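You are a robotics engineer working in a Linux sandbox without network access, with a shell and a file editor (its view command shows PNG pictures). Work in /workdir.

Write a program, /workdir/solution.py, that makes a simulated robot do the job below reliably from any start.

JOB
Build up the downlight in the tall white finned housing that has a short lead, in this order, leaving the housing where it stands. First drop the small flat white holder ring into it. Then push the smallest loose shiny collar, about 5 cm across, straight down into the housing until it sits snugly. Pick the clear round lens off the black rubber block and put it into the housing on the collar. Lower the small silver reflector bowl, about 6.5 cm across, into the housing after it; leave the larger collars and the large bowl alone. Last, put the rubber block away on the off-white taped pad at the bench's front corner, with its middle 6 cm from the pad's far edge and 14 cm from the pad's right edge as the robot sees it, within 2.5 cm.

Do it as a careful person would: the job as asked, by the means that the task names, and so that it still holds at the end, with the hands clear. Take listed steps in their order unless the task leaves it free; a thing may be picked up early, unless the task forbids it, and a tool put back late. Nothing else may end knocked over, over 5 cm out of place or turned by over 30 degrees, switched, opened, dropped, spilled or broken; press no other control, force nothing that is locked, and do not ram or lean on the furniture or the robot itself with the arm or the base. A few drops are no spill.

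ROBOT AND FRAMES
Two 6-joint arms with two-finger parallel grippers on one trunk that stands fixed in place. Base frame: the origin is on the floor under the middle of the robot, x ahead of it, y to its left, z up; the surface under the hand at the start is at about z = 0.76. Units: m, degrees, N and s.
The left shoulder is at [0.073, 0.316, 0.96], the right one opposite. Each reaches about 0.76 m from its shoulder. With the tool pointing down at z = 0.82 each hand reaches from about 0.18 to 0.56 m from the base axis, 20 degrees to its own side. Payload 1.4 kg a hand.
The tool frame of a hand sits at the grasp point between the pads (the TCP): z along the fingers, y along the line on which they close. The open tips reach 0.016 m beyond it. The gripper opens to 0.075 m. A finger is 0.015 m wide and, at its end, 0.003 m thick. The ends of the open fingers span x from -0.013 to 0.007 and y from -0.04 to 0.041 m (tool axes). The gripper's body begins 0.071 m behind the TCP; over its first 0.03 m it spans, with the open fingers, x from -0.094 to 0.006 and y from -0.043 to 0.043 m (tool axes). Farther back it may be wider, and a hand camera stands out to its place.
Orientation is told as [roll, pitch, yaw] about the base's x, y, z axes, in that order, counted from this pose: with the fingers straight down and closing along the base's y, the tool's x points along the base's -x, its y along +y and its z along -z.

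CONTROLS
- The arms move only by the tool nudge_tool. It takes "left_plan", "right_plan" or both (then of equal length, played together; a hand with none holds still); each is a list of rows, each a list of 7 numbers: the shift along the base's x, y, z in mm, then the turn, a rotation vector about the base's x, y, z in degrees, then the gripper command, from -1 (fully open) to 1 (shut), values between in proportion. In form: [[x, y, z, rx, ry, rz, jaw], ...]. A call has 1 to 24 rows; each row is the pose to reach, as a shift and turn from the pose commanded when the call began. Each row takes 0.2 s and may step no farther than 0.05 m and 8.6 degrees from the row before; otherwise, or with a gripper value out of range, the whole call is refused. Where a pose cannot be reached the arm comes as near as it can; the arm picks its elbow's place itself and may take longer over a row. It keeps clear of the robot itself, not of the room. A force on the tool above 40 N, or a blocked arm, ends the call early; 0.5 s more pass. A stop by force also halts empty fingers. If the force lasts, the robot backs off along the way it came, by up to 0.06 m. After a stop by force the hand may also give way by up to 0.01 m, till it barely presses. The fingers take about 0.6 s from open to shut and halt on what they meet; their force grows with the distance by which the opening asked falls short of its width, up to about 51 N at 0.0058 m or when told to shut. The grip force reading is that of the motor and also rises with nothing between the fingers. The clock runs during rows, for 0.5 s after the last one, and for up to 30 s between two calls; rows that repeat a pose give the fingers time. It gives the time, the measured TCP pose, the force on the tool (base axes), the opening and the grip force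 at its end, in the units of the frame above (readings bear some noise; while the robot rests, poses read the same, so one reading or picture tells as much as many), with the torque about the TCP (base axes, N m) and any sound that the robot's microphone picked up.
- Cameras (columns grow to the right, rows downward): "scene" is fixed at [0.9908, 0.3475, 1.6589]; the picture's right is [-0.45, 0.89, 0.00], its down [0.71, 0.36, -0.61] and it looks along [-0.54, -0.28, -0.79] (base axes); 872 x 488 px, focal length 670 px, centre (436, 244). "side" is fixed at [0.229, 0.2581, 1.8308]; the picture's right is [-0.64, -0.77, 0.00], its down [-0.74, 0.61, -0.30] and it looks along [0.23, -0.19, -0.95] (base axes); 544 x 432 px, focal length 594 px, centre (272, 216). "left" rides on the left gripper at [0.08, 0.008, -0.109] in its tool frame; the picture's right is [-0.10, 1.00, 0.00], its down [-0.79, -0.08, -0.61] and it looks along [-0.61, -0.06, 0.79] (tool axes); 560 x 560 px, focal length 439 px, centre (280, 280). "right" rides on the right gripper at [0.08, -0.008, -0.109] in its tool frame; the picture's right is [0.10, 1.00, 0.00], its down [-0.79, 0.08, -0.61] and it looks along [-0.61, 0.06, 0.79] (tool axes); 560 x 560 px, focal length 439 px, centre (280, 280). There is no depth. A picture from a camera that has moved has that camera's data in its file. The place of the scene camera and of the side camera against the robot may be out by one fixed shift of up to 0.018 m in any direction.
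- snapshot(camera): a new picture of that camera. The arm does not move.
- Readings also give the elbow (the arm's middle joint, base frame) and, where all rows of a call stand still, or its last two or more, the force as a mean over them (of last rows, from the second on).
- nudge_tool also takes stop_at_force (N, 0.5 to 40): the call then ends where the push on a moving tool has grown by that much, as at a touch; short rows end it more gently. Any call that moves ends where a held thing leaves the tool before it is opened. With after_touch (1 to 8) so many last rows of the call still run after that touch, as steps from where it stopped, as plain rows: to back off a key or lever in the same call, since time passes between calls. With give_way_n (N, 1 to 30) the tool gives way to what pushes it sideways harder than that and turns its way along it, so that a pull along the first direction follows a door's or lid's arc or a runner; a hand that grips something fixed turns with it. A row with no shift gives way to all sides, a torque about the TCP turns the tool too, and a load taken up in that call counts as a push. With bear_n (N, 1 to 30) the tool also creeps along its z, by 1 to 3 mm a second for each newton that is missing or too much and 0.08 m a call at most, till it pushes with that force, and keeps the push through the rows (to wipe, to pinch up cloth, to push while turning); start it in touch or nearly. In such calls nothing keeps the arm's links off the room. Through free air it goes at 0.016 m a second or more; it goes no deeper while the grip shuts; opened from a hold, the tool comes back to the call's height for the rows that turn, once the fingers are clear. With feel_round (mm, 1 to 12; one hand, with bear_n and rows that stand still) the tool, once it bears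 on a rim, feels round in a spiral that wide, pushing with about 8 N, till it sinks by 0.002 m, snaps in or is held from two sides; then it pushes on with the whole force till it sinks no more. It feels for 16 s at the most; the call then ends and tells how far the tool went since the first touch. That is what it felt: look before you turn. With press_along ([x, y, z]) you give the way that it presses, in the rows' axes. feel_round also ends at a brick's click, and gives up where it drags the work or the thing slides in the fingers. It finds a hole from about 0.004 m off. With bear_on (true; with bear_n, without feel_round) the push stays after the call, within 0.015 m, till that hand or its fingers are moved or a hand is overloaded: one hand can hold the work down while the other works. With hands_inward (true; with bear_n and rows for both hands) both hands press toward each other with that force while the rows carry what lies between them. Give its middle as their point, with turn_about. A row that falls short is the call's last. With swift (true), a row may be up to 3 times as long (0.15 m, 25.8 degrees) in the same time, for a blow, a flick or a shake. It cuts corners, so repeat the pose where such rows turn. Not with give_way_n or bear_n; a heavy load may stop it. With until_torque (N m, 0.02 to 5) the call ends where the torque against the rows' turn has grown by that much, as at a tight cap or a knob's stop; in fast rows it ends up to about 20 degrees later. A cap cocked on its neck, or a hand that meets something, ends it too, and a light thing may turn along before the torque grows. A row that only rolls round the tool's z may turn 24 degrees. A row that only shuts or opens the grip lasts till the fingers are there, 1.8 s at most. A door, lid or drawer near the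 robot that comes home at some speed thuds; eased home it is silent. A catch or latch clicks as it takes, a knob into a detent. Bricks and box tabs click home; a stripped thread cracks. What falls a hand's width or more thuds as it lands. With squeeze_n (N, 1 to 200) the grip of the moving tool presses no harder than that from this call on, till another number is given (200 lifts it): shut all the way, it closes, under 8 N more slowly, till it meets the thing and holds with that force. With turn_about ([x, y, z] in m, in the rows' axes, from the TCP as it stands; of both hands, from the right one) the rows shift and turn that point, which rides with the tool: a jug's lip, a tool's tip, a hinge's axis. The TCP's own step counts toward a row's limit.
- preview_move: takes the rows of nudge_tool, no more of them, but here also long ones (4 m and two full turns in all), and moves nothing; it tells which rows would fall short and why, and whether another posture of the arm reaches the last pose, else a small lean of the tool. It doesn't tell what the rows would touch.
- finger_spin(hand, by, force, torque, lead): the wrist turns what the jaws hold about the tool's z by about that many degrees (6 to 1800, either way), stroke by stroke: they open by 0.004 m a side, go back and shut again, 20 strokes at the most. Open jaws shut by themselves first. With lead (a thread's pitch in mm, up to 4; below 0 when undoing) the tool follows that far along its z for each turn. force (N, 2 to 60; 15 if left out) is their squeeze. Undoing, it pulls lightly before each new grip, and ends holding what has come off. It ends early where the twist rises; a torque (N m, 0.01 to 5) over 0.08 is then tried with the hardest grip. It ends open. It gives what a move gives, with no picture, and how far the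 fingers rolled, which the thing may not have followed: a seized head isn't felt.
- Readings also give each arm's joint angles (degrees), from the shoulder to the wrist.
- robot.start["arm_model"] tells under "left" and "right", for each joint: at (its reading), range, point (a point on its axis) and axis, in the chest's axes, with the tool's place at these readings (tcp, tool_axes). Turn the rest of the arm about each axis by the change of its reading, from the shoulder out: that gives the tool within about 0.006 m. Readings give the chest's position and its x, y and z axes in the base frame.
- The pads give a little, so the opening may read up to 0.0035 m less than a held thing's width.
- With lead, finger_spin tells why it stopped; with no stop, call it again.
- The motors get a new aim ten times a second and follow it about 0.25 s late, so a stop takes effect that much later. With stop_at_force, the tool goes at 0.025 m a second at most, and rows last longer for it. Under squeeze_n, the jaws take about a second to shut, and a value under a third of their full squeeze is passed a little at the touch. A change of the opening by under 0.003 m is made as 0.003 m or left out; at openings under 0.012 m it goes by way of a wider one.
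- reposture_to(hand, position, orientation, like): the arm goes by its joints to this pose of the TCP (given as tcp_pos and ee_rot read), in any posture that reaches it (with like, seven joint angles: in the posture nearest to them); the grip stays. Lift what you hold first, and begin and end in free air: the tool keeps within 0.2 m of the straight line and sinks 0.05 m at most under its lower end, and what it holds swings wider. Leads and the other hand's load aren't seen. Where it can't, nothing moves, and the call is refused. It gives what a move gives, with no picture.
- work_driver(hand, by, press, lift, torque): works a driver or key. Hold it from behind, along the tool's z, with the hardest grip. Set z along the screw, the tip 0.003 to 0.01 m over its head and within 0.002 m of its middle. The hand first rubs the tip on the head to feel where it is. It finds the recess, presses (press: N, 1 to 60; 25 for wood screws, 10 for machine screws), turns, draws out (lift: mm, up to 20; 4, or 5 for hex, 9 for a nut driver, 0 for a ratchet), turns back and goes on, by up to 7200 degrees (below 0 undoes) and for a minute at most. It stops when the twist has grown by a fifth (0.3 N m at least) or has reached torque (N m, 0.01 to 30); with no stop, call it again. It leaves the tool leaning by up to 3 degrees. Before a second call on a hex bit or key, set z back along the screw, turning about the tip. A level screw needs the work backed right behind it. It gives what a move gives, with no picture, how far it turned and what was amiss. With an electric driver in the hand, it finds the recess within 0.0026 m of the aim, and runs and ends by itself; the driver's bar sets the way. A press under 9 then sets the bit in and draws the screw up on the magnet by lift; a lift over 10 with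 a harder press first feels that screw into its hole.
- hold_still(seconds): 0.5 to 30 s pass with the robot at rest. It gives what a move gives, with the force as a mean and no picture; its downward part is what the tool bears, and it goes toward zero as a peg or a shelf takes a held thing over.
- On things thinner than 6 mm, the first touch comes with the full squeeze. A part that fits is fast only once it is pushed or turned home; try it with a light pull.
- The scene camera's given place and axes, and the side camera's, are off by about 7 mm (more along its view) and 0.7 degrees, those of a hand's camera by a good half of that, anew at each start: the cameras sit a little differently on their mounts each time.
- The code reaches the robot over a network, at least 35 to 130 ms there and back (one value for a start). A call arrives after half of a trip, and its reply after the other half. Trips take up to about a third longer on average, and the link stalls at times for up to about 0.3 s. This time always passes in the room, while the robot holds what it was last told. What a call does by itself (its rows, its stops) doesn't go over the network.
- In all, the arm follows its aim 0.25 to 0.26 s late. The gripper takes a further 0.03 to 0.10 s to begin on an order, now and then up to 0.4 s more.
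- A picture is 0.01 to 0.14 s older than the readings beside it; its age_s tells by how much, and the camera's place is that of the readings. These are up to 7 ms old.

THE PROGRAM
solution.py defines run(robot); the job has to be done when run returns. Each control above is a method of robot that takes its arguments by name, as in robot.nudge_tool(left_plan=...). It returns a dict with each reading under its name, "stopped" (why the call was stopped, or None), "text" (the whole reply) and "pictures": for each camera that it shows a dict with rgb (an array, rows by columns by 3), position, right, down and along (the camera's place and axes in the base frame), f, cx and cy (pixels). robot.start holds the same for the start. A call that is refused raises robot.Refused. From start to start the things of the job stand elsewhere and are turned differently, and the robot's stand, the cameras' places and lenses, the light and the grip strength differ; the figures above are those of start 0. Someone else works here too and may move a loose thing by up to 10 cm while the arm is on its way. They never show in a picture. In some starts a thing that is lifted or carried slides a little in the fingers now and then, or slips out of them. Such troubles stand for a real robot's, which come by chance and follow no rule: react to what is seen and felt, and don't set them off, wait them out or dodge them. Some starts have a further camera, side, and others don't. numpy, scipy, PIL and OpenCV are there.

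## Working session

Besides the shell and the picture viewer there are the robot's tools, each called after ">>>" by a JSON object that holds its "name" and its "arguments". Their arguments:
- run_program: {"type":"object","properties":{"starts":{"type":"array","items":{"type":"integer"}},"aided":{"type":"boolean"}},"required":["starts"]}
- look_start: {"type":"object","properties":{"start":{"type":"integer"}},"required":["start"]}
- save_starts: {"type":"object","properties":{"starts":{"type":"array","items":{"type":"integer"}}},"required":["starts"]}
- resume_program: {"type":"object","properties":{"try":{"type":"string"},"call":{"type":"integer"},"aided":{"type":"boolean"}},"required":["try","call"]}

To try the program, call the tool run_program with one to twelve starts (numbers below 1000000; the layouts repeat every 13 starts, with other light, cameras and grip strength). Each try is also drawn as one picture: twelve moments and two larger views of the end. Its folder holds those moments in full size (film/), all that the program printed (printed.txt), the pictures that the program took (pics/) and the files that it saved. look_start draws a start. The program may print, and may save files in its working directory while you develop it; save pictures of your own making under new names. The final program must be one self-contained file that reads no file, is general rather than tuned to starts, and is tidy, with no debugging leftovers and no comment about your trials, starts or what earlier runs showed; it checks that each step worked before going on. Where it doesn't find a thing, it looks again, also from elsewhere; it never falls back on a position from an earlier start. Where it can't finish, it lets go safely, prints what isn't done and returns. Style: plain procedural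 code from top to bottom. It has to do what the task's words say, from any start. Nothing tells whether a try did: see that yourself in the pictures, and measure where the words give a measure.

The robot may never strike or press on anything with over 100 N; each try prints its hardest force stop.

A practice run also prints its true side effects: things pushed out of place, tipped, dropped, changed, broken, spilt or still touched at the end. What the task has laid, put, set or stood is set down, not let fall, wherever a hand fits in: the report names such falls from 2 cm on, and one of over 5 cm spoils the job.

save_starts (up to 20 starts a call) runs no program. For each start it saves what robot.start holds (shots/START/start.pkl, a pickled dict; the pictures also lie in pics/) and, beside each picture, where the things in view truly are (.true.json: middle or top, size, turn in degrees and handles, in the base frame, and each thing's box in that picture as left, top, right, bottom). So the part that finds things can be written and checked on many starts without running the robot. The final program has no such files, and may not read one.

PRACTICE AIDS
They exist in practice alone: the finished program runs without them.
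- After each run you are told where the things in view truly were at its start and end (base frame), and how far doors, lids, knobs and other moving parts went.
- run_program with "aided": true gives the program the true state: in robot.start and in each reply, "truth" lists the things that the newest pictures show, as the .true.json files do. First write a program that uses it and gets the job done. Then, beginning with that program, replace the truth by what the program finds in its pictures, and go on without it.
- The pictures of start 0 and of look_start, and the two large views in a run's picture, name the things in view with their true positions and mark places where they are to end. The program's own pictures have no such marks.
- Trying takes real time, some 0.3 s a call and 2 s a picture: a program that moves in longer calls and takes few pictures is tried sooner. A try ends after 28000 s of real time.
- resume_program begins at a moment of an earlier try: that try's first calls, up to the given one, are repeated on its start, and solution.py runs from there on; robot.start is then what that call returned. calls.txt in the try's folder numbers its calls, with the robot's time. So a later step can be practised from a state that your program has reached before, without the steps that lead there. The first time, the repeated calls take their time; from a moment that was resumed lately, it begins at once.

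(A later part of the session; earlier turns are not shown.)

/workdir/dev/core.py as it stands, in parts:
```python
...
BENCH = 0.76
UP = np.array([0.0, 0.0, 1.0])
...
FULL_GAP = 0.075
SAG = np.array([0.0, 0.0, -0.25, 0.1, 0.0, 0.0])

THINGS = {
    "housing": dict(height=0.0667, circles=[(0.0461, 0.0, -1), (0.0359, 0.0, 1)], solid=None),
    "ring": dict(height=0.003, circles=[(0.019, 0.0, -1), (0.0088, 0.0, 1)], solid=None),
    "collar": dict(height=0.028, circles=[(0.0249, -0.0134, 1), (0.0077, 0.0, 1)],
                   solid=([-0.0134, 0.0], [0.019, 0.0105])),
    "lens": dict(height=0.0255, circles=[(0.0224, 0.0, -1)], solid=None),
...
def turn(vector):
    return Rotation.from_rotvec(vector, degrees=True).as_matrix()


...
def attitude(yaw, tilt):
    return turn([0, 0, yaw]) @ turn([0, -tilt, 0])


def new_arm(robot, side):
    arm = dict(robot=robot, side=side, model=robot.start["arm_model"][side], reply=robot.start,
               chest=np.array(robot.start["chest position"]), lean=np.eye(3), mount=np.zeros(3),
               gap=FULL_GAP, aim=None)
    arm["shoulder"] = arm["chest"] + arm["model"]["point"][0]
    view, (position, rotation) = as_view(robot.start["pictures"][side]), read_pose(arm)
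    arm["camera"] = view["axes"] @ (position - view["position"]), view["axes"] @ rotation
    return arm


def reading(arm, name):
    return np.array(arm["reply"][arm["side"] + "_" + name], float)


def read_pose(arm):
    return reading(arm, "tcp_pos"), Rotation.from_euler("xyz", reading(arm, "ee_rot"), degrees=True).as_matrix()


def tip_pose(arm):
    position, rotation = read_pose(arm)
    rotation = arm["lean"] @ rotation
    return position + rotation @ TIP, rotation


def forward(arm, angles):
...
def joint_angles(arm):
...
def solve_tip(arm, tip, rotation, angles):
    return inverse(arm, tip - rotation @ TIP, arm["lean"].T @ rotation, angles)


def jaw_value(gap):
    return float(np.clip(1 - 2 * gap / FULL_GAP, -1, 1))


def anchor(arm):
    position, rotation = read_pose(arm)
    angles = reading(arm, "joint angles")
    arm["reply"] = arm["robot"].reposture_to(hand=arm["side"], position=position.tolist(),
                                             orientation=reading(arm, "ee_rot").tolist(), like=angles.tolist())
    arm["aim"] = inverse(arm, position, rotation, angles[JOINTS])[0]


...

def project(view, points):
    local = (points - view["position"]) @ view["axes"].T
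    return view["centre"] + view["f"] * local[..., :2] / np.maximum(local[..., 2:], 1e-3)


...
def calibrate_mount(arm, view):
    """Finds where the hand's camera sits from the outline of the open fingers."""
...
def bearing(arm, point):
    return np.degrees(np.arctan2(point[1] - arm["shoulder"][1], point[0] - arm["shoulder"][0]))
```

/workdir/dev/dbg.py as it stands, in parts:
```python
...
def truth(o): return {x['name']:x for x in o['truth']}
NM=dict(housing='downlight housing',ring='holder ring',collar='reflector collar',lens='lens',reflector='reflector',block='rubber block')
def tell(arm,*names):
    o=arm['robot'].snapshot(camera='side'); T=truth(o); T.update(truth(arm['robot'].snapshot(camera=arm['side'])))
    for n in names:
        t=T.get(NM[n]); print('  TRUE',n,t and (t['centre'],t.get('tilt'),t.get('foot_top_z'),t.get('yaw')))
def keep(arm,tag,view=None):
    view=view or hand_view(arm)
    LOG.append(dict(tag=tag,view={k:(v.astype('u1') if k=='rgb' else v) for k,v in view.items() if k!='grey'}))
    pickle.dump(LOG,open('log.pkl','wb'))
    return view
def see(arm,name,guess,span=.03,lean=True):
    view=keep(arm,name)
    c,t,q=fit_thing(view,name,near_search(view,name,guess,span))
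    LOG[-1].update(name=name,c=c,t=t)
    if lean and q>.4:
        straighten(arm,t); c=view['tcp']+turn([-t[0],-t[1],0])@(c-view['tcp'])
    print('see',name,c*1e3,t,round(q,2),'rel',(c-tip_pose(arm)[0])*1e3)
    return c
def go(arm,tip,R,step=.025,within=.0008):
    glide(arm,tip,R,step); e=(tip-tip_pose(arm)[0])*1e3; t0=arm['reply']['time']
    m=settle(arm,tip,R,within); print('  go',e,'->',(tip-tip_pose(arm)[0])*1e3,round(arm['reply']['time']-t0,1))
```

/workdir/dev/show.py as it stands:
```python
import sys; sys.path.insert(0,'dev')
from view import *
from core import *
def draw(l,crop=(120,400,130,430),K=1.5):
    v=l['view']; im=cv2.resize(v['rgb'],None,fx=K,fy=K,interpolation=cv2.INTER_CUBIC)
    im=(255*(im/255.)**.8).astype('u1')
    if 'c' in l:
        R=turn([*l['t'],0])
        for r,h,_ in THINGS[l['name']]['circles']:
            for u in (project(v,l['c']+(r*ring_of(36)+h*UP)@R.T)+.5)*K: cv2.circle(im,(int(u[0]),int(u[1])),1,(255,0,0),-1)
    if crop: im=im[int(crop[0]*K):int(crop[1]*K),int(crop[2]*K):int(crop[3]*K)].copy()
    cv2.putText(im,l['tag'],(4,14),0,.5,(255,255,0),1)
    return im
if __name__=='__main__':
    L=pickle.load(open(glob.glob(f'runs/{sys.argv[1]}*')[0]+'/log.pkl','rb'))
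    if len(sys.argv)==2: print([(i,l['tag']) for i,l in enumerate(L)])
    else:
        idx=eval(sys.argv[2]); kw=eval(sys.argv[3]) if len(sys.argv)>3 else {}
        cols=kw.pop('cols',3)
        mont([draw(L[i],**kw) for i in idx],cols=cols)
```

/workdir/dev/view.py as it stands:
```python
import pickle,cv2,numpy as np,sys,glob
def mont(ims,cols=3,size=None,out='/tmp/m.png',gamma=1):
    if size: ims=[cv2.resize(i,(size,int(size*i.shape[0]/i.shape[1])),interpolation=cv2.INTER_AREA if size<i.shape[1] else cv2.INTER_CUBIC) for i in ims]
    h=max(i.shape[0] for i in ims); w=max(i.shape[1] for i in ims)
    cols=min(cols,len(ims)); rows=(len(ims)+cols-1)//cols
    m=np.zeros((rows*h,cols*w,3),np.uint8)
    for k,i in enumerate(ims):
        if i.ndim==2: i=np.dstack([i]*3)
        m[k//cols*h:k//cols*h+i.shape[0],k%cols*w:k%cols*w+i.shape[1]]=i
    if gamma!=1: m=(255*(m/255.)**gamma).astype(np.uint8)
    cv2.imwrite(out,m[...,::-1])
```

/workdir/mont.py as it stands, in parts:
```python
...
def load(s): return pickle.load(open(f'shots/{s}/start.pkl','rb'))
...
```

```bash
cd /workdir; python3 -c "
import pickle,numpy as np
np.set_printoptions(precision=2,suppress=True,linewidth=200)
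D=pickle.load(open('runs/012_start1/id.pkl','rb'))
for b in D: print(b[0],'lag',(b[1]-b[2])[:4],'tau',b[3][:4])
"
```

```text
zero lag [ 0.15  1.22 -1.25  0.43] tau [-0.19  0.65  1.37  1.22]
zero lag [ 0.13  1.22 -1.24  0.44] tau [-0.47  0.51  1.31  1.24]
zero lag [ 0.08  1.2  -1.18  0.4 ] tau [0.25 0.52 1.36 1.31]
zero lag [ 0.06  1.2  -1.17  0.41] tau [-0.43  1.01  1.37  1.01]
zero lag [ 0.05  1.18 -1.16  0.42] tau [-0.17  0.25  0.97  1.  ]
J1 0.005 lag [ 0.07  0.96 -0.94  0.41] tau [0.05 0.82 1.88 1.72]
J1 0.005 lag [ 0.06  0.7  -0.45  0.25] tau [-0.46  0.83  1.98  1.85]
J1 0.005 lag [ 0.09  0.62 -0.23  0.14] tau [-0.09  0.13  0.22  0.2 ]
J1 0.005 lag [ 0.11  0.6  -0.24  0.15] tau [-0.13 -0.67 -0.35 -0.02]
J1 0.005 lag [ 0.08  0.59 -0.18  0.01] tau [-0.44  0.52  1.16  1.07]
J1 0.005 lag [ 0.05  0.58 -0.18  0.01] tau [0.14 0.27 0.77 0.76]
J1 0.005 lag [ 0.01  0.57 -0.17  0.03] tau [-0.34  0.28  0.89  0.89]
J1 0.005 lag [-0.01  0.53 -0.14  0.03] tau [0.05 0.66 1.31 1.17]
J1 0.005 lag [-0.01  0.53 -0.14  0.03] tau [-0.2   0.57  1.18  1.06]
J1 0.005 lag [ 0.03  0.48 -0.08  0.01] tau [0.18 0.71 1.36 1.19]
J1 0.025 lag [ 0.08  0.47 -0.07  0.02] tau [-0.12  1.06  1.72  1.4 ]
J1 0.025 lag [ 0.16  0.39  0.24 -0.25] tau [-0.4   0.31  0.94  0.95]
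J1 0.025 lag [ 0.25  0.39  0.24 -0.25] tau [-0.46 -0.08  0.63  0.81]
J1 0.025 lag [ 0.32  0.37  0.25 -0.27] tau [-1.02  0.16  0.76  0.82]
J1 0.025 lag [ 0.32  0.37  0.24 -0.27] tau [-0.36  0.49  1.34  1.3 ]
J1 0.025 lag [ 0.19  0.34  0.28 -0.34] tau [0.08 0.48 1.06 0.99]
J1 0.025 lag [ 0.14  0.29  0.38 -0.43] tau [-0.17  1.35  2.11  1.69]
J1 0.025 lag [ 0.04  0.26  0.44 -0.43] tau [-0.08  0.75  1.85  1.76]
J1 0.025 lag [-0.03  0.2   0.55 -0.55] tau [0.21 1.16 1.95 1.63]
J1 0.025 lag [-0.1   0.17  0.63 -0.68] tau [ 0.04 -0.01  0.69  0.84]
J1 0.1 lag [ 0.14  0.16 -0.42  0.29] tau [-0.17 -0.29 -0.17 -0.02]
J1 0.1 lag [ 0.23  0.17 -0.27  0.16] tau [-0.24  0.29  0.39  0.29]
J1 0.1 lag [ 0.27  0.16 -0.27  0.17] tau [-0.6  -0.2  -0.13 -0.03]
J1 0.1 lag [ 0.31  0.15 -0.26  0.18] tau [-0.04  0.01 -0.03 -0.03]
J1 0.1 lag [ 0.28  0.17 -0.26  0.17] tau [-0.5  -0.02  0.07  0.07]
J1 0.1 lag [-0.    0.16 -0.05  0.04] tau [0.89 0.46 0.58 0.41]
J1 0.1 lag [-0.19  0.17 -0.05  0.07] tau [0.27 0.26 0.47 0.43]
J1 0.1 lag [-0.29  0.18 -0.34  0.27] tau [ 0.14 -0.86 -1.35 -1.09]
J1 0.1 lag [-0.2   0.17 -0.35  0.27] tau [0.18 0.29 0.47 0.38]
J1 0.1 lag [-0.23  0.16 -0.34  0.28] tau [0.37 0.59 0.71 0.49]
J1 0.4 lag [ 0.33  0.13 -0.2   0.08] tau [-0.27  1.1   1.86  1.57]
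J1 0.4 lag [ 0.3   0.09 -0.05  0.05] tau [ 0.23  0.02 -0.15 -0.18]
J1 0.4 lag [ 0.25  0.12 -0.25  0.13] tau [-0.44  0.51  0.59  0.39]
J1 0.4 lag [ 0.34  0.06 -0.15  0.07] tau [-0.41 -0.11  0.07  0.15]
J1 0.4 lag [ 0.37  0.04 -0.14  0.09] tau [ 0.17 -0.7  -0.64 -0.34]
J1 0.4 lag [-0.14  0.07 -0.14  0.08] tau [0.31 0.4  0.76 0.65]
J1 0.4 lag [-0.16  0.08 -0.15  0.06] tau [0.31 0.78 1.39 1.19]
J1 0.4 lag [-0.08  0.12 -0.14  0.04] tau [ 0.34 -0.85 -0.54 -0.13]
J1 0.4 lag [-0.22  0.12 -0.17  0.09] tau [ 0.36 -0.13 -0.02  0.05]
J1 0.4 lag [-0.18  0.13  0.09 -0.02] tau [0.39 1.6  2.22 1.68]
J1rep 0.1 lag [0.12 0.1  0.04 0.14] tau [-0.52 -0.78 -0.8  -0.48]
J1rep 0.1 lag [ 0.38  0.07  0.15 -0.44] tau [-0.36  1.29  1.9   1.48]
J1rep 0.1 lag [0.35 0.08 0.04 0.02] tau [-0.44 -0.91 -1.27 -0.96]
J1rep 0.1 lag [ 0.29  0.09 -0.05  0.06] tau [-0.33 -0.77 -0.87 -0.55]
J1rep 0.1 lag [ 0.32  0.1  -0.04  0.05] tau [-0.71 -0.32 -0.19 -0.03]
J1rep 0.1 lag [ 0.02  0.07 -0.14 -0.13] tau [0.06 0.83 1.34 1.08]
J1rep 0.1 lag [-0.13  0.07  0.14 -0.27] tau [0.19 0.59 1.48 1.41]
J1rep 0.1 lag [-0.2   0.08  0.14 -0.25] tau [ 0.12 -0.46 -0.41 -0.21]
J1rep 0.1 lag [-0.18  0.    0.25 -0.26] tau [-0.13  1.25  1.74  1.32]
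J1rep 0.1 lag [-0.1   0.06  0.05 -0.13] tau [ 0.81 -0.98 -1.23 -0.87]
J1rep 0.4 lag [ 0.29  0.04  0.03 -0.12] tau [-0.05  0.29  0.17  0.05]
J1rep 0.4 lag [ 0.26  0.02  0.08 -0.12] tau [-0.35 -0.13  0.05  0.13]
J1rep 0.4 lag [ 0.22  0.    0.47 -0.31] tau [-0.24  0.02  0.2   0.23]
J1rep 0.4 lag [ 0.29 -0.05  0.18 -0.11] tau [-0.01 -0.56 -0.89 -0.7 ]
J1rep 0.4 lag [ 0.33 -0.05  0.16 -0.09] tau [-0.78 -0.6  -0.93 -0.77]
J1rep 0.4 lag [-0.15 -0.04  0.06 -0.06] tau [0.66 0.3  0.76 0.73]
J1rep 0.4 lag [-0.15 -0.03 -0.17  0.12] tau [ 0.36 -0.43 -0.64 -0.5 ]
J1rep 0.4 lag [-0.11 -0.01 -0.16  0.12] tau [0.54 0.16 0.4  0.38]
J1rep 0.4 lag [-0.12  0.02 -0.43  0.24] tau [ 0.42 -0.76 -1.39 -1.21]
J1rep 0.4 lag [-0.17 -0.07  0.54 -0.48] tau [0.01 0.59 1.58 1.55]
repo 0.15 lag [-0.06 -0.09  0.56 -0.46] tau [ 0.54 -0.47 -0.3  -0.08]
repo 0.15 lag [ 0.04 -0.08  0.48 -0.32] tau [ 0.38 -0.96 -1.18 -0.82]
repo 0.15 lag [ 0.07 -0.09  0.46 -0.32] tau [-0.5  -0.18 -0.37 -0.33]
repo 0.15 lag [ 0.14 -0.07  0.45 -0.34] tau [ 0.27 -1.15 -1.09 -0.6 ]
repo 0.15 lag [ 0.25 -0.05  0.39 -0.3 ] tau [-0.39 -0.41 -0.76 -0.65]
repo 0.15 lag [ 0.13 -0.03  0.37 -0.32] tau [-0.02 -0.77 -0.88 -0.56]
repo 0.15 lag [ 0.03 -0.04  0.32 -0.27] tau [ 0.12 -0.52 -0.88 -0.72]
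repo 0.15 lag [-0.   -0.05  0.32 -0.27] tau [ 0.43 -0.54 -0.87 -0.69]
repo 0.15 lag [-0.07 -0.03  0.25 -0.23] tau [ 0.31 -1.03 -0.69 -0.19]
repo 0.15 lag [-0.17 -0.04  0.25 -0.26] tau [ 0.14 -0.1  -0.47 -0.48]
repo 0.6 lag [ 0.16 -0.03  0.25 -0.27] tau [ 0.02  0.05 -0.17 -0.23]
repo 0.6 lag [ 0.3  -0.05  0.23 -0.26] tau [-0.23 -0.36 -0.56 -0.44]
repo 0.6 lag [ 0.31 -0.05  0.21 -0.27] tau [-0.4  -0.76 -0.96 -0.69]
repo 0.6 lag [ 0.27 -0.05  0.22 -0.26] tau [ 0.22  0.12 -0.02 -0.1 ]
repo 0.6 lag [ 0.21 -0.03  0.22 -0.28] tau [-0.08 -0.19 -0.09  0.01]
repo 0.6 lag [-0.05 -0.06  0.21 -0.26] tau [ 0.26  0.16  0.07 -0.01]
repo 0.6 lag [-0.12 -0.07  0.22 -0.25] tau [-0.09 -0.09  0.15  0.23]
repo 0.6 lag [-0.23 -0.06  0.23 -0.25] tau [-0.03  0.01  0.19  0.22]
repo 0.6 lag [-0.15 -0.04  0.24 -0.26] tau [0.68 0.85 0.73 0.36]
repo 0.6 lag [-0.21 -0.05  0.23 -0.26] tau [0.37 0.62 0.71 0.47]
```

```bash
cd /workdir; tail -4 runs/012_start1/calls.txt; cat > dev/e11.py <<'EOF'
def repo(arm,a):
    p,Rr,_=forward(arm,a)
    arm['reply']=arm['robot'].reposture_to(hand='left',position=p.tolist(),orientation=Rotation.from_matrix(Rr).as_euler('xyz',degrees=True).tolist(),like=np.insert(a,2,0).tolist())
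    arm['aim']=a
def run(robot):
    arm=new_arm(robot,'left'); anchor(arm)
    D=[]
    for tip in (np.array([.60,.33,.88]),np.array([.38,.22,.88])):
      R=attitude(bearing(arm,tip),25)
      repo(arm,solve_tip(arm,tip,R,arm['aim'])[0])
      for j in range(5):
            for s in (1,-1):
                for d in (2.5,.05,.1,.1,.2,.2,.3,.5,1.,.1,.1,2.):
                    t=arm['reply']['time']
                    repo(arm,arm['aim']+np.eye(6)[j]*d*s)
                    D.append((j,arm['reply']['time']-t,s*d,arm['aim'].copy(),joint_angles(arm),read_pose(arm)[0]))
    print(arm['reply']['text'])
    pickle.dump(D,open('id.pkl','wb'))
EOF
cat dev/core.py dev/dbg.py dev/e11.py > solution.py
```

```text
169 362.8 s reposture_to
170 365.4 s hold_still
171 366.2 s reposture_to
172 368.8 s hold_still
```

>>> {"name": "run_program", "arguments": {"starts": [1], "aided": true}}

```text
start 1: the program ran to its end; ended at 195 s after 243 calls; force stops 0; side effects: none; picture: runs/013_start1/film.png
truly, at the start (base frame, m): holder ring middle [0.569, 0.35, 0.762], turned 107.0 degrees; downlight housing middle [0.547, 0.088, 0.794], turned -76.0 degrees; reflector collar middle [0.36, 0.04, 0.774], turned -90.0 degrees; first housing mouth top [0.547, 0.088, 0.775], turned -68.0 degrees; lens middle [0.34, 0.14, 0.785], turned -90.0 degrees; reflector middle [0.38, 0.24, 0.776], turned -90.0 degrees; rubber block middle [0.34, 0.14, 0.772], turned -90.0 degrees; taped work pad top [0.334, -0.182, 0.762], turned -90.0 degrees; right torque collar middle [0.325, -0.305, 0.971], turned to 60.0 degrees (shut 0.0, open 200.0); electric screwdriver middle [0.326, -0.305, 1.085], turned -60.0 degrees; right driver bit middle [0.324, -0.305, 0.917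], turned to -0.0 degrees (shut 0.0, open 360.0); right start lever middle [0.338, -0.326, 1.057], turned to -0.0 degrees (shut 0.0, open 4.0); tissue paper middle [0.264, -0.215, 0.762], its own corners [[0.224, -0.196, 0.762], [0.245, -0.255, 0.762], [0.303, -0.233, 0.762], [0.282, -0.175, 0.762]], 100% lying open; tissue paper middle [0.31, 0.356, 0.762], its own corners [[0.301, 0.353, 0.764], [0.306, 0.347, 0.76], [0.319, 0.358, 0.76], [0.313, 0.365, 0.76]], 100% lying open; small downlight housing middle [0.491, -0.169, 0.783], turned -90.0 degrees; large reflector collar middle [0.368, 0.702, 0.78], turned -22.0 degrees
truly, at the end (base frame, m): holder ring middle [0.542, 0.413, 0.762], turned 113.0 degrees; downlight housing middle [0.547, 0.088, 0.794], turned -76.0 degrees; reflector collar middle [0.36, 0.04, 0.774], turned -90.0 degrees; first housing mouth top [0.547, 0.088, 0.775], turned -68.0 degrees; lens middle [0.34, 0.14, 0.785], turned -90.0 degrees; reflector middle [0.38, 0.24, 0.776], turned -90.0 degrees; rubber block middle [0.34, 0.14, 0.772], turned -90.0 degrees; taped work pad top [0.334, -0.182, 0.762], turned -90.0 degrees; tissue paper middle [0.31, 0.356, 0.762], its own corners [[0.301, 0.353, 0.764], [0.306, 0.347, 0.76], [0.319, 0.358, 0.76], [0.313, 0.365, 0.76]], 100% lying open; lead connector middle [0.46, 0.086, 0.763], turned -106.0 degrees; right torque collar middle [0.325, -0.305, 0.971], turned to 60.0 degrees (shut 0.0, open 200.0); electric screwdriver middle [0.326, -0.305, 1.085], turned -60.0 degrees; right driver bit middle [0.324, -0.305, 0.917], turned to -0.0 degrees (shut 0.0, open 360.0); right start lever middle [0.338, -0.326, 1.057], turned to -0.0 degrees (shut 0.0, open 4.0); tissue paper middle [0.264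, -0.215, 0.762], its own corners [[0.224, -0.196, 0.762], [0.245, -0.255, 0.762], [0.303, -0.233, 0.762], [0.282, -0.175, 0.762]], 100% lying open; small downlight housing middle [0.491, -0.169, 0.783], turned -90.0 degrees
truly, parts that move: right torque collar turns from 0 (shut) to 200 (open) degrees: 60 at the start, 60 to 60 on the way, 60 at the end; right driver bit turns from 0 (shut) to 360 (open) degrees: -0 at the start, -0 to -0 on the way, -0 at the end; right start lever turns from 0 (shut) to 4 (open) degrees: -0 at the start, -0 to -0 on the way, -0 at the end
time: 195.0
left_tcp_pos: [0.377, 0.2218, 0.8952]
left_ee_rot: [0.2, -24.7, -14.0]
left_wrist_force: [-1.5, -0.3, -0.2]
left_ft_torque: [0.05, -0.04, -0.02]
left_finger_gap: 0.075
left_gripper_force: 0.1
left_joint angles: [13.9, 2.4, 0.0, 122.7, 30.2, 90.2, -0.1]
left_elbow: [0.09, 0.292, 1.224]
right_tcp_pos: [0.2653, -0.061, 1.02]
right_ee_rot: [0.5, 0.0, 0.1]
right_wrist_force: [0.1, -0.4, 0.3]
right_ft_torque: [0.01, 0.02, -0.01]
right_finger_gap: 0.075
right_gripper_force: 0.0
right_joint angles: [43.6, 16.8, 0.0, 76.2, 86.7, 89.6, 43.5]
right_elbow: [0.13, -0.2338, 1.2132]
chest position: [0.0001, -0.0, 0.96]
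chest axes: [[1.0, 0.0, 0.0], [0.0, 1.0, 0.0], [0.0, 0.0, 1.0]]
```

```bash
cd /workdir; python3 -c "
import pickle,numpy as np
np.set_printoptions(precision=2,suppress=True,linewidth=200)
D=pickle.load(open('runs/013_start1/id.pkl','rb'))
print([round(b[1],2) for b in D[:12]])
for k in range(0,len(D),12):
    B=D[k:k+12]; j=B[0][0]
    print('J',j+1,'dir',np.sign(B[0][2]),'lag',np.array([b[3][j]-b[4][j] for b in B]), 'others',(B[-1][3]-B[-1][4]))
"
```

```text
[0.8, 0.8, 0.8, 0.8, 0.8, 0.8, 0.8, 0.8, 0.8, 0.8, 0.8, 0.8]
J 1 dir 1.0 lag [0.24 0.28 0.26 0.23 0.25 0.21 0.32 0.28 0.24 0.25 0.25 0.26] others [ 0.26  0.31  0.21 -0.16  0.12  0.09]
J 1 dir -1.0 lag [-0.23 -0.18 -0.22 -0.23 -0.2  -0.19 -0.15 -0.21 -0.22 -0.25 -0.29 -0.15] others [-0.15  0.32  0.21 -0.17  0.13  0.11]
J 2 dir 1.0 lag [0.8  0.87 0.52 0.65 0.78 0.81 0.94 0.78 1.09 1.16 0.98 0.69] others [-0.07  0.69 -0.18  0.12  0.12  0.1 ]
J 2 dir -1.0 lag [-1.19 -1.23 -1.11 -1.18 -1.32 -1.45 -1.47 -0.97 -1.57 -1.62 -0.96 -1.17] others [-0.06 -1.17  0.15 -0.12  0.    0.01]
J 3 dir 1.0 lag [ 0.21 -0.11 -0.01  0.09  0.29 -0.15 -0.01  0.19  0.28 -0.41 -0.31  0.09] others [-0.08 -0.49  0.09  0.19  0.    0.  ]
J 3 dir -1.0 lag [-0.03 -0.08 -0.19 -0.28 -0.48  0.2   0.02  0.22 -0.18 -0.19 -0.17 -0.06] others [-0.05 -0.35 -0.06 -0.28 -0.   -0.04]
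J 4 dir 1.0 lag [ 0.22  0.26  0.36  0.49  0.28  0.48  0.38  0.39  0.39  0.47  0.42 -0.17] others [-0.07 -0.26 -0.   -0.17 -0.    0.01]
J 4 dir -1.0 lag [-0.4  -0.43 -0.52  0.15 -0.08 -0.28  0.13 -0.44 -0.64 -0.65 -0.05 -0.73] others [ 0.04 -0.26  0.06 -0.73  0.1   0.01]
J 5 dir 1.0 lag [0.4  0.45 0.55 0.65 0.15 0.35 0.65 0.35 0.75 0.53 0.64 0.45] others [-0.06 -0.26 -0.02  0.18  0.45  0.01]
J 5 dir -1.0 lag [-0.35 -0.42 -0.51 -0.61 -0.82 -0.2  -0.3  -0.43 -0.48 -0.43 -0.55 -0.23] others [-0.   -0.19 -0.08 -0.19 -0.23  0.08]
J 1 dir 1.0 lag [0.17 0.22 0.26 0.16 0.1  0.33 0.26 0.21 0.2  0.28 0.17 0.34] others [ 0.34 -0.41  0.11 -0.08  0.09  0.03]
J 1 dir -1.0 lag [-0.4  -0.44 -0.33 -0.41 -0.45 -0.43 -0.26 -0.24 -0.38 -0.47 -0.37 -0.4 ] others [-0.4  -0.3   0.02 -0.03 -0.1  -0.03]
J 2 dir 1.0 lag [0.45 0.49 0.55 0.69 0.33 0.54 0.61 0.77 0.35 0.44 0.58 0.54] others [-0.01  0.54 -0.15  0.08  0.1   0.07]
J 2 dir -1.0 lag [-0.47 -0.53 -0.63 -0.71 -0.8  -0.82 -0.96 -0.71 -0.6  -0.59 -0.6  -0.43] others [-0.07 -0.43  0.04  0.05  0.   -0.01]
J 3 dir 1.0 lag [0.57 0.53 0.32 0.42 0.21 0.32 0.05 0.33 0.43 0.54 0.42 0.3 ] others [-0.08 -0.24  0.3   0.01  0.   -0.01]
J 3 dir -1.0 lag [-0.09 -0.16 -0.26 -0.28 -0.33 -0.31 -0.17 -0.5  -0.52 -0.29 -0.41 -0.38] others [-0.08 -0.18 -0.38 -0.05  0.1  -0.01]
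J 4 dir 1.0 lag [0.45 0.18 0.27 0.37 0.38 0.37 0.49 0.18 0.33 0.31 0.41 0.47] others [-0.   -0.2  -0.31  0.47  0.09  0.04]
J 4 dir -1.0 lag [-0.24 -0.32 -0.39 -0.49 -0.3  -0.16 -0.46 -0.62 -0.35 -0.45 -0.58 -0.39] others [-0.1  -0.19 -0.16 -0.39 -0.11 -0.07]
J 5 dir 1.0 lag [0.36 0.41 0.54 0.64 0.46 0.27 0.43 0.47 0.74 0.85 0.95 0.45] others [ 0.06 -0.19 -0.1   0.01  0.45  0.02]
J 5 dir -1.0 lag [-0.35 -0.39 -0.49 -0.64  0.04 -0.18 -0.33 -0.02 -0.32 -0.48 -0.54 -0.17] others [ 0.1  -0.13 -0.13 -0.06 -0.17  0.07]
```

```bash
cd /workdir; python3 - <<'EOF'
s=open('dev/core.py').read()
a=s.index('def anchor(arm)'); b=s.index('def project(view')
new='''def drive(arm, aim):
    position, rotation, _ = forward(arm, aim)
    arm["reply"] = arm["robot"].reposture_to(
        hand=arm["side"], position=position.tolist(), like=np.insert(aim, 2, 0.0).tolist(),
        orientation=Rotation.from_matrix(rotation).as_euler("xyz", degrees=True).tolist())
    arm["aim"] = joint_angles(arm) if arm["reply"]["stopped"] else aim
    if arm["reply"]["stopped"]:
        print("STOP", arm["reply"]["stopped"])
    return not arm["reply"]["stopped"]


def shift_joints(arm, change):
    """Turns the joints, aiming each beyond its goal by the lag that its friction has shown so far."""
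    angles = joint_angles(arm)
    way = np.sign(change) * (np.abs(change) > 0.03)
    side, every = (way > 0).astype(int), np.arange(6)
    scale = np.array([1, np.hypot(*(forward(arm, angles + change)[0] - arm["shoulder"])[:2]) / 0.5, 1, 1, 1, 1])
    lag = arm["lag"][side, every] * scale
    lag = np.where(np.abs(change) < 0.5, np.maximum(lag, (arm["aim"] - angles) * way - 0.5 * np.abs(change)), lag)
    done = drive(arm, np.where(way == 0, arm["aim"], angles + change + way * lag))
    moved = done & ((joint_angles(arm) - angles) * way > 0.15)
    shown = np.clip((arm["aim"] - joint_angles(arm)) * way / scale, 0, 2 * LAG)
    arm["lag"][side, every] += 0.25 * moved * (shown - arm["lag"][side, every])
    return done


def move(arm, tip, rotation=None):
    angles = joint_angles(arm)
    return shift_joints(arm, solve_tip(arm, tip, tip_pose(arm)[1] if rotation is None else rotation, angles)[0] - angles)


def trim(arm, miss, within=0.0):
    """A short move by the three joints that resolve it best; those with next to nothing to do are left still."""
    position, _, jacobian = forward(arm, joint_angles(arm))
    lever = jacobian[:3] + np.cross(jacobian[3:].T, tip_pose(arm)[0] - position).T
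    change = np.zeros(6)
    change[[0, 1, 3]] = np.degrees(np.linalg.solve(lever[:, [0, 1, 3]], miss))
    if abs(miss[2]) < 0.002:
        change[1] = 0
        change[[0, 3]] = np.degrees(np.linalg.solve(lever[:2, [0, 3]], miss[:2]))
    effect = np.abs(np.radians(change)) * np.linalg.norm(lever[:2], axis=0)
    change[[0, 3]] *= effect[[0, 3]] > 0.5 * within
    return shift_joints(arm, change)


def settle(arm, tip, within=0.001, tries=6):
    for _ in range(tries):
        miss = tip - tip_pose(arm)[0]
        if np.hypot(*miss[:2]) < within and abs(miss[2]) < 0.002:
            return True
        if not trim(arm, miss, within):
            break
    return False


def set_gap(arm, gap, rows=2, **options):
    arm["gap"] = gap
    arm["reply"] = arm["robot"].nudge_tool(**{arm["side"] + "_plan": [[0] * 6 + [jaw_value(gap)]] * rows}, **options)
    return float(reading(arm, "finger_gap"))


'''
s=s[:a]+new+s[b:]
s=s.replace('SAG = np.array([0.0, 0.0, -0.25, 0.1, 0.0, 0.0])','LAG = np.array([0.25, 0.9, 0.3, 0.38, 0.47, 0.3])')
s=s.replace('gap=FULL_GAP, aim=None)','gap=FULL_GAP, lag=np.array([LAG, LAG]))')
s=s.replace('''view["axes"] @ rotation
    return arm''','''view["axes"] @ rotation
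    arm["aim"] = joint_angles(arm)
    return arm''')
open('dev/core.py','w').write(s)
s=open('dev/dbg.py').read()
s=s[:s.index('def go(')]+'''def go(arm,tip,R=None,within=.001):
    t0=arm['reply']['time']
    if R is None: trim(arm,tip-tip_pose(arm)[0],.001)
    else: move(arm,tip,R)
    e=(tip-tip_pose(arm)[0])*1e3; t1=arm['reply']['time']
    if within: settle(arm,tip,within)
    print('  go',e,round(t1-t0,1),'->',(tip-tip_pose(arm)[0])*1e3,round(arm['reply']['time']-t1,1))
'''
open('dev/dbg.py','w').write(s)
EOF
cat > dev/e12.py <<'EOF'
def run(robot):
    arm=new_arm(robot,'left'); T=truth(robot.start)
    P={n:np.r_[T[NM[n]]['centre'][:2],BENCH+THINGS[n]['height']] for n in THINGS}
    tau=23
    def RR(n): return attitude(bearing(arm,P[n]),tau)
    def above(n,h=.9): go(arm,np.r_[P[n][:2],h],RR(n),0)
    above('housing',.92); above('housing',.87)
    print(calibrate_mount(arm,keep(arm,'cal')),arm['mount']*1e3)
    H=see(arm,'housing',P['housing'])
    for n,depth,gap0,gap1,sq in (('collar',.009,.04,0,8),('collar',.007,0,.0085,30),('collar',.019,.066,0,12)):
        print('=====',n,depth,gap0,gap1)
        above(n,.87); go(arm,P[n]+.035*UP,RR(n),.003)
        c=see(arm,n,P[n]); set_gap(arm,gap0)
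        go(arm,c+.010*UP,RR(n)); c=see(arm,n,c,.008)
        go(arm,c+.003*UP)
        go(arm,c-depth*UP,within=.002)
        keep(arm,n+' down')
        print('gap',set_gap(arm,gap1,rows=6,squeeze_n=sq),reading(arm,'gripper_force'),(tip_pose(arm)[0]-c)*1e3)
        keep(arm,n+' grip')
        go(arm,tip_pose(arm)[0]+.02*UP,RR(n),0)
        print('gap',reading(arm,'finger_gap'),reading(arm,'gripper_force')); tell(arm,n)
        held=see(arm,n,tip_pose(arm)[0]+depth*UP,.006,lean=False)
        go(arm,tip_pose(arm)[0]-.019*UP,RR(n),0)
        set_gap(arm,gap0,rows=4); go(arm,tip_pose(arm)[0]+.04*UP,RR(n),0); tell(arm,n)
    print(arm['lag']*10)
EOF
cat dev/core.py dev/dbg.py dev/e12.py > solution.py
```

```text
(no output)
```

>>> {"name": "run_program", "arguments": {"starts": [1], "aided": true}}

```text
start 1: the program crashed; ended at 3 s after 5 calls; force stops 0; side effects: none; picture: runs/014_start1/film.png
truly, at the start (base frame, m): holder ring middle [0.569, 0.35, 0.762], turned 107.0 degrees; downlight housing middle [0.547, 0.088, 0.794], turned -76.0 degrees; reflector collar middle [0.36, 0.04, 0.774], turned -90.0 degrees; first housing mouth top [0.547, 0.088, 0.775], turned -68.0 degrees; lens middle [0.34, 0.14, 0.785], turned -90.0 degrees; reflector middle [0.38, 0.24, 0.776], turned -90.0 degrees; rubber block middle [0.34, 0.14, 0.772], turned -90.0 degrees; taped work pad top [0.334, -0.182, 0.762], turned -90.0 degrees; right torque collar middle [0.325, -0.305, 0.971], turned to 60.0 degrees (shut 0.0, open 200.0); electric screwdriver middle [0.326, -0.305, 1.085], turned -60.0 degrees; right driver bit middle [0.324, -0.305, 0.917], turned to -0.0 degrees (shut 0.0, open 360.0); right start lever middle [0.338, -0.326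, 1.057], turned to -0.0 degrees (shut 0.0, open 4.0); tissue paper middle [0.264, -0.215, 0.762], its own corners [[0.224, -0.196, 0.762], [0.245, -0.255, 0.762], [0.303, -0.233, 0.762], [0.282, -0.175, 0.762]], 100% lying open; tissue paper middle [0.31, 0.356, 0.762], its own corners [[0.301, 0.353, 0.764], [0.306, 0.347, 0.76], [0.319, 0.358, 0.76], [0.313, 0.365, 0.76]], 100% lying open; small downlight housing middle [0.491, -0.169, 0.783], turned -90.0 degrees; large reflector collar middle [0.368, 0.702, 0.78], turned -22.0 degrees
truly, at the end (base frame, m): holder ring middle [0.569, 0.35, 0.762], turned 107.0 degrees; downlight housing middle [0.547, 0.088, 0.794], turned -76.0 degrees; reflector collar middle [0.36, 0.04, 0.774], turned -90.0 degrees; first housing mouth top [0.547, 0.088, 0.775], turned -68.0 degrees; lens middle [0.34, 0.14, 0.785], turned -90.0 degrees; reflector middle [0.38, 0.24, 0.776], turned -90.0 degrees; rubber block middle [0.34, 0.14, 0.772], turned -90.0 degrees; taped work pad top [0.334, -0.182, 0.762], turned -90.0 degrees; lead connector middle [0.46, 0.086, 0.763], turned -106.0 degrees; screw bag middle [0.622, -0.061, 0.784]; screw middle [0.565, -0.063, 0.762], turned 106.0 degrees; screw middle [0.54, -0.065, 0.762], turned 105.0 degrees; screw middle [0.557, -0.063, 0.762], turned -78.0 degrees; screw middle [0.548, -0.066, 0.766], turned -80.0 degrees; screw middle [0.548, -0.067, 0.762], turned 100.0 degrees; screw middle [0.558, -0.067, 0.766], turned -58.0 degrees
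truly, parts that move: right torque collar turns from 0 (shut) to 200 (open) degrees: 60 at the start, 60 to 60 on the way, 60 at the end; right driver bit turns from 0 (shut) to 360 (open) degrees: -0 at the start, -0 to -0 on the way, -0 at the end; right start lever turns from 0 (shut) to 4 (open) degrees: -0 at the start, -0 to -0 on the way, -0 at the end
  go [-0.2  7.5  0.4] 1.6 -> [-0.2  7.5  0.4] 0.0
  go [-0.9 -0.1  0.7] 1.0 -> [-0.9 -0.1  0.7] 0.0
0.8088235294117647 [-1.6  0.9 -0.9]
see housing [547.2  87.7 830.4] [-0.5 -1.1] 0.98 rel [ -0.4  -0.6 -38.9]
===== collar 0.009 0.04 0
Traceback (most recent call last):
  File "solution.py", line 388, in run
    above(n,.87); go(arm,P[n]+.035*UP,RR(n),.003)
    ~~~~~^^^^^^^
  File "solution.py", line 382, in above
    def above(n,h=.9): go(arm,np.r_[P[n][:2],h],RR(n),0)
                       ~~^^^^^^^^^^^^^^^^^^^^^^^^^^^^^^^
  File "solution.py", line 373, in go
    else: move(arm,tip,R)
          ~~~~^^^^^^^^^^^
  File "solution.py", line 138, in move
    return shift_joints(arm, solve_tip(arm, tip, tip_pose(arm)[1] if rotation is None else rotation, angles)[0] - angles)
  File "solution.py", line 129, in shift_joints
    done = drive(arm, np.where(way == 0, arm["aim"], angles + change + way * lag))
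  File "solution.py", line 112, in drive
    arm["reply"] = arm["robot"].reposture_to(
                   ~~~~~~~~~~~~~~~~~~~~~~~~~^
Refused: it found no way there; nothing moved
```

```bash
cd /workdir; cat runs/014_start1/printed.txt; python3 dev/show.py 014
```

```text
  go [-0.2  7.5  0.4] 1.6 -> [-0.2  7.5  0.4] 0.0
  go [-0.9 -0.1  0.7] 1.0 -> [-0.9 -0.1  0.7] 0.0
0.8088235294117647 [-1.6  0.9 -0.9]
see housing [547.2  87.7 830.4] [-0.5 -1.1] 0.98 rel [ -0.4  -0.6 -38.9]
===== collar 0.009 0.04 0
Traceback (most recent call last):
  File "solution.py", line 388, in run
    above(n,.87); go(arm,P[n]+.035*UP,RR(n),.003)
    ~~~~~^^^^^^^
  File "solution.py", line 382, in above
    def above(n,h=.9): go(arm,np.r_[P[n][:2],h],RR(n),0)
                       ~~^^^^^^^^^^^^^^^^^^^^^^^^^^^^^^^
  File "solution.py", line 373, in go
    else: move(arm,tip,R)
          ~~~~^^^^^^^^^^^
  File "solution.py", line 138, in move
    return shift_joints(arm, solve_tip(arm, tip, tip_pose(arm)[1] if rotation is None else rotation, angles)[0] - angles)
  File "solution.py", line 129, in shift_joints
    done = drive(arm, np.where(way == 0, arm["aim"], angles + change + way * lag))
  File "solution.py", line 112, in drive
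    arm["reply"] = arm["robot"].reposture_to(
                   ~~~~~~~~~~~~~~~~~~~~~~~~~^
Refused: it found no way there; nothing moved
[(0, 'cal'), (1, 'housing')]
```

View /workdir/runs/014_start1/film.png

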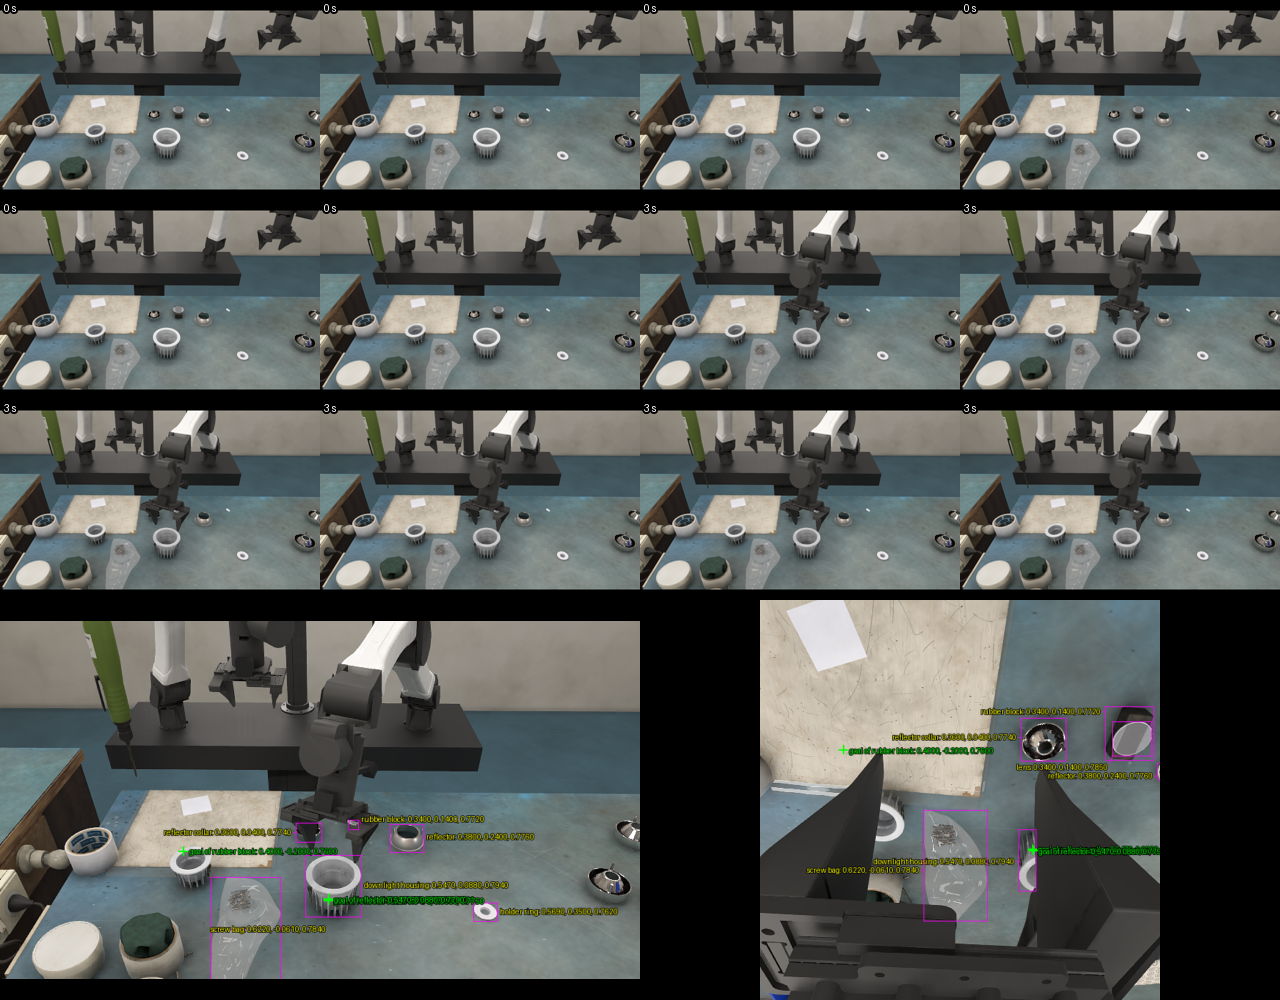

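```bash
cd /workdir; python3 -c "
import pickle,json,glob,numpy as np
np.set_printoptions(precision=3,suppress=True,linewidth=200)
for s in range(13):
    S=pickle.load(open(f'shots/{s}/start.pkl','rb')); T={}
    for f in glob.glob(f'shots/{s}/pics/*.true.json'):
        for t in json.load(open(f))['things']: T[t['name']]=t
    g=lambda n: T[n]['centre'][:2] if n in T else None
    print(s,'L',np.round(S['left_tcp_pos'],2),'R',np.round(S['right_tcp_pos'],2),np.round(S['right_joint angles']).astype(int),'drv',g('electric screwdriver'),'col',g('reflector collar'),'H',g('downlight housing'),'ring',g('holder ring'),list(S['pictures']))
print(S['arm_model']['right']['range'])
"
```

```text
0 L [0.19 0.52 1.02] R [ 0.4  -0.3   0.88] [ 0 27  0 93 60 90  0] drv [0.426, -0.205] col [0.46, 0.14] H [0.655, 0.204] ring [0.568, 0.358] ['scene', 'right', 'left', 'side']
1 L [0.22 0.5  1.02] R [ 0.27 -0.06  1.02] [44 17  0 76 87 90 44] drv [0.326, -0.305] col [0.36, 0.04] H [0.547, 0.088] ring [0.569, 0.35] ['scene', 'right', 'left', 'side']
2 L [0.28 0.19 1.02] R [ 0.27 -0.06  1.02] [44 18  0 75 87 90 44] drv [0.326, -0.305] col [0.36, 0.04] H [0.489, 0.065] ring [0.56, 0.179] ['scene', 'right', 'left', 'side']
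3 L [0.22 0.51 1.02] R [ 0.38 -0.41  0.89] [-17  26   0  94  59  90 -17] drv [0.326, -0.305] col [0.36, 0.04] H [0.467, 0.103] ring [0.587, 0.343] ['scene', 'right', 'left', 'side']
4 L [0.22 0.51 1.02] R [ 0.27 -0.05  1.02] [45 20  0 72 88 90 45] drv [0.376, -0.305] col [0.41, 0.04] H [0.626, 0.158] ring [0.552, 0.354] ['scene', 'right', 'left', 'side']
5 L [0.21 0.52 1.02] R [ 0.38 -0.41  0.88] [-16  26   0  94  60  90 -17] drv [0.376, -0.255] col [0.41, 0.09] H [0.598, 0.131] ring [0.516, 0.435] ['scene', 'right', 'left', 'side']
6 L [0.26 0.46 1.02] R [ 0.26 -0.09  1.02] [41 12  0 83 85 90 41] drv [0.376, -0.405] col [0.41, -0.06] H [0.593, 0.011] ring [0.515, 0.127] ['scene', 'right', 'left', 'side']
7 L [0.28 0.18 1.02] R [ 0.25 -0.11  1.02] [39  7  0 88 84 90 39] drv [0.376, -0.355] col [0.41, -0.01] H [0.597, 0.033] ring [0.6, 0.202] ['scene', 'right', 'left', 'side']
8 L [0.24 0.48 1.02] R [ 0.26 -0.08  1.02] [42 13  0 81 86 90 42] drv [0.376, -0.355] col [0.41, -0.01] H [0.572, 0.058] ring [0.593, 0.202] ['scene', 'right', 'left', 'side']
9 L [0.28 0.28 1.02] R [ 0.38 -0.41  0.88] [-16  26   0  94  59  91 -17] drv [0.376, -0.255] col [0.41, 0.09] H [0.62, 0.203] ring [0.62, 0.364] ['scene', 'right', 'left', 'side']
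10 L [0.24 0.49 1.02] R [ 0.27 -0.06  1.02] [44 18  0 75 87 90 44] drv [0.376, -0.355] col [0.41, -0.01] H [0.516, 0.05] ring [0.58, 0.275] ['scene', 'right', 'left', 'side']
11 L [0.29 0.26 1.02] R [ 0.38 -0.41  0.89] [-17  26   0  94  60  90 -17] drv [0.326, -0.305] col [0.36, 0.04] H [0.543, 0.145] ring [0.493, 0.3] ['scene', 'right', 'left', 'side']
12 L [0.3  0.26 1.02] R [ 0.27 -0.05  1.02] [45 20  0 72 88 90 45] drv [0.376, -0.255] col [0.41, 0.09] H [0.575, 0.148] ring [0.437, 0.376] ['scene', 'right', 'left', 'side']
[[-148.0, 173.0], [-88.0, 118.0], [0.0, 0.0], [2.0, 175.0], [-88.0, 88.0], [2.0, 178.0], [-118.0, 118.0]]
```

```bash
cd /workdir; cat >> dev/core.py <<'EOF'


def draw_back(arm):
    yaw = bearing(arm, tip_pose(arm)[0])
    move(arm, np.r_[arm["shoulder"][:2], 1.14] + turn([0, 0, yaw]) @ [0.2, 0, 0], attitude(yaw, 10))
EOF
sed -i "s/    tau=23/    tau=23; right=new_arm(robot,'right'); draw_back(right); print(reading(right,'joint angles'))/" dev/e12.py
cat dev/core.py dev/dbg.py dev/e12.py > solution.py
```

```text
(no output)
```

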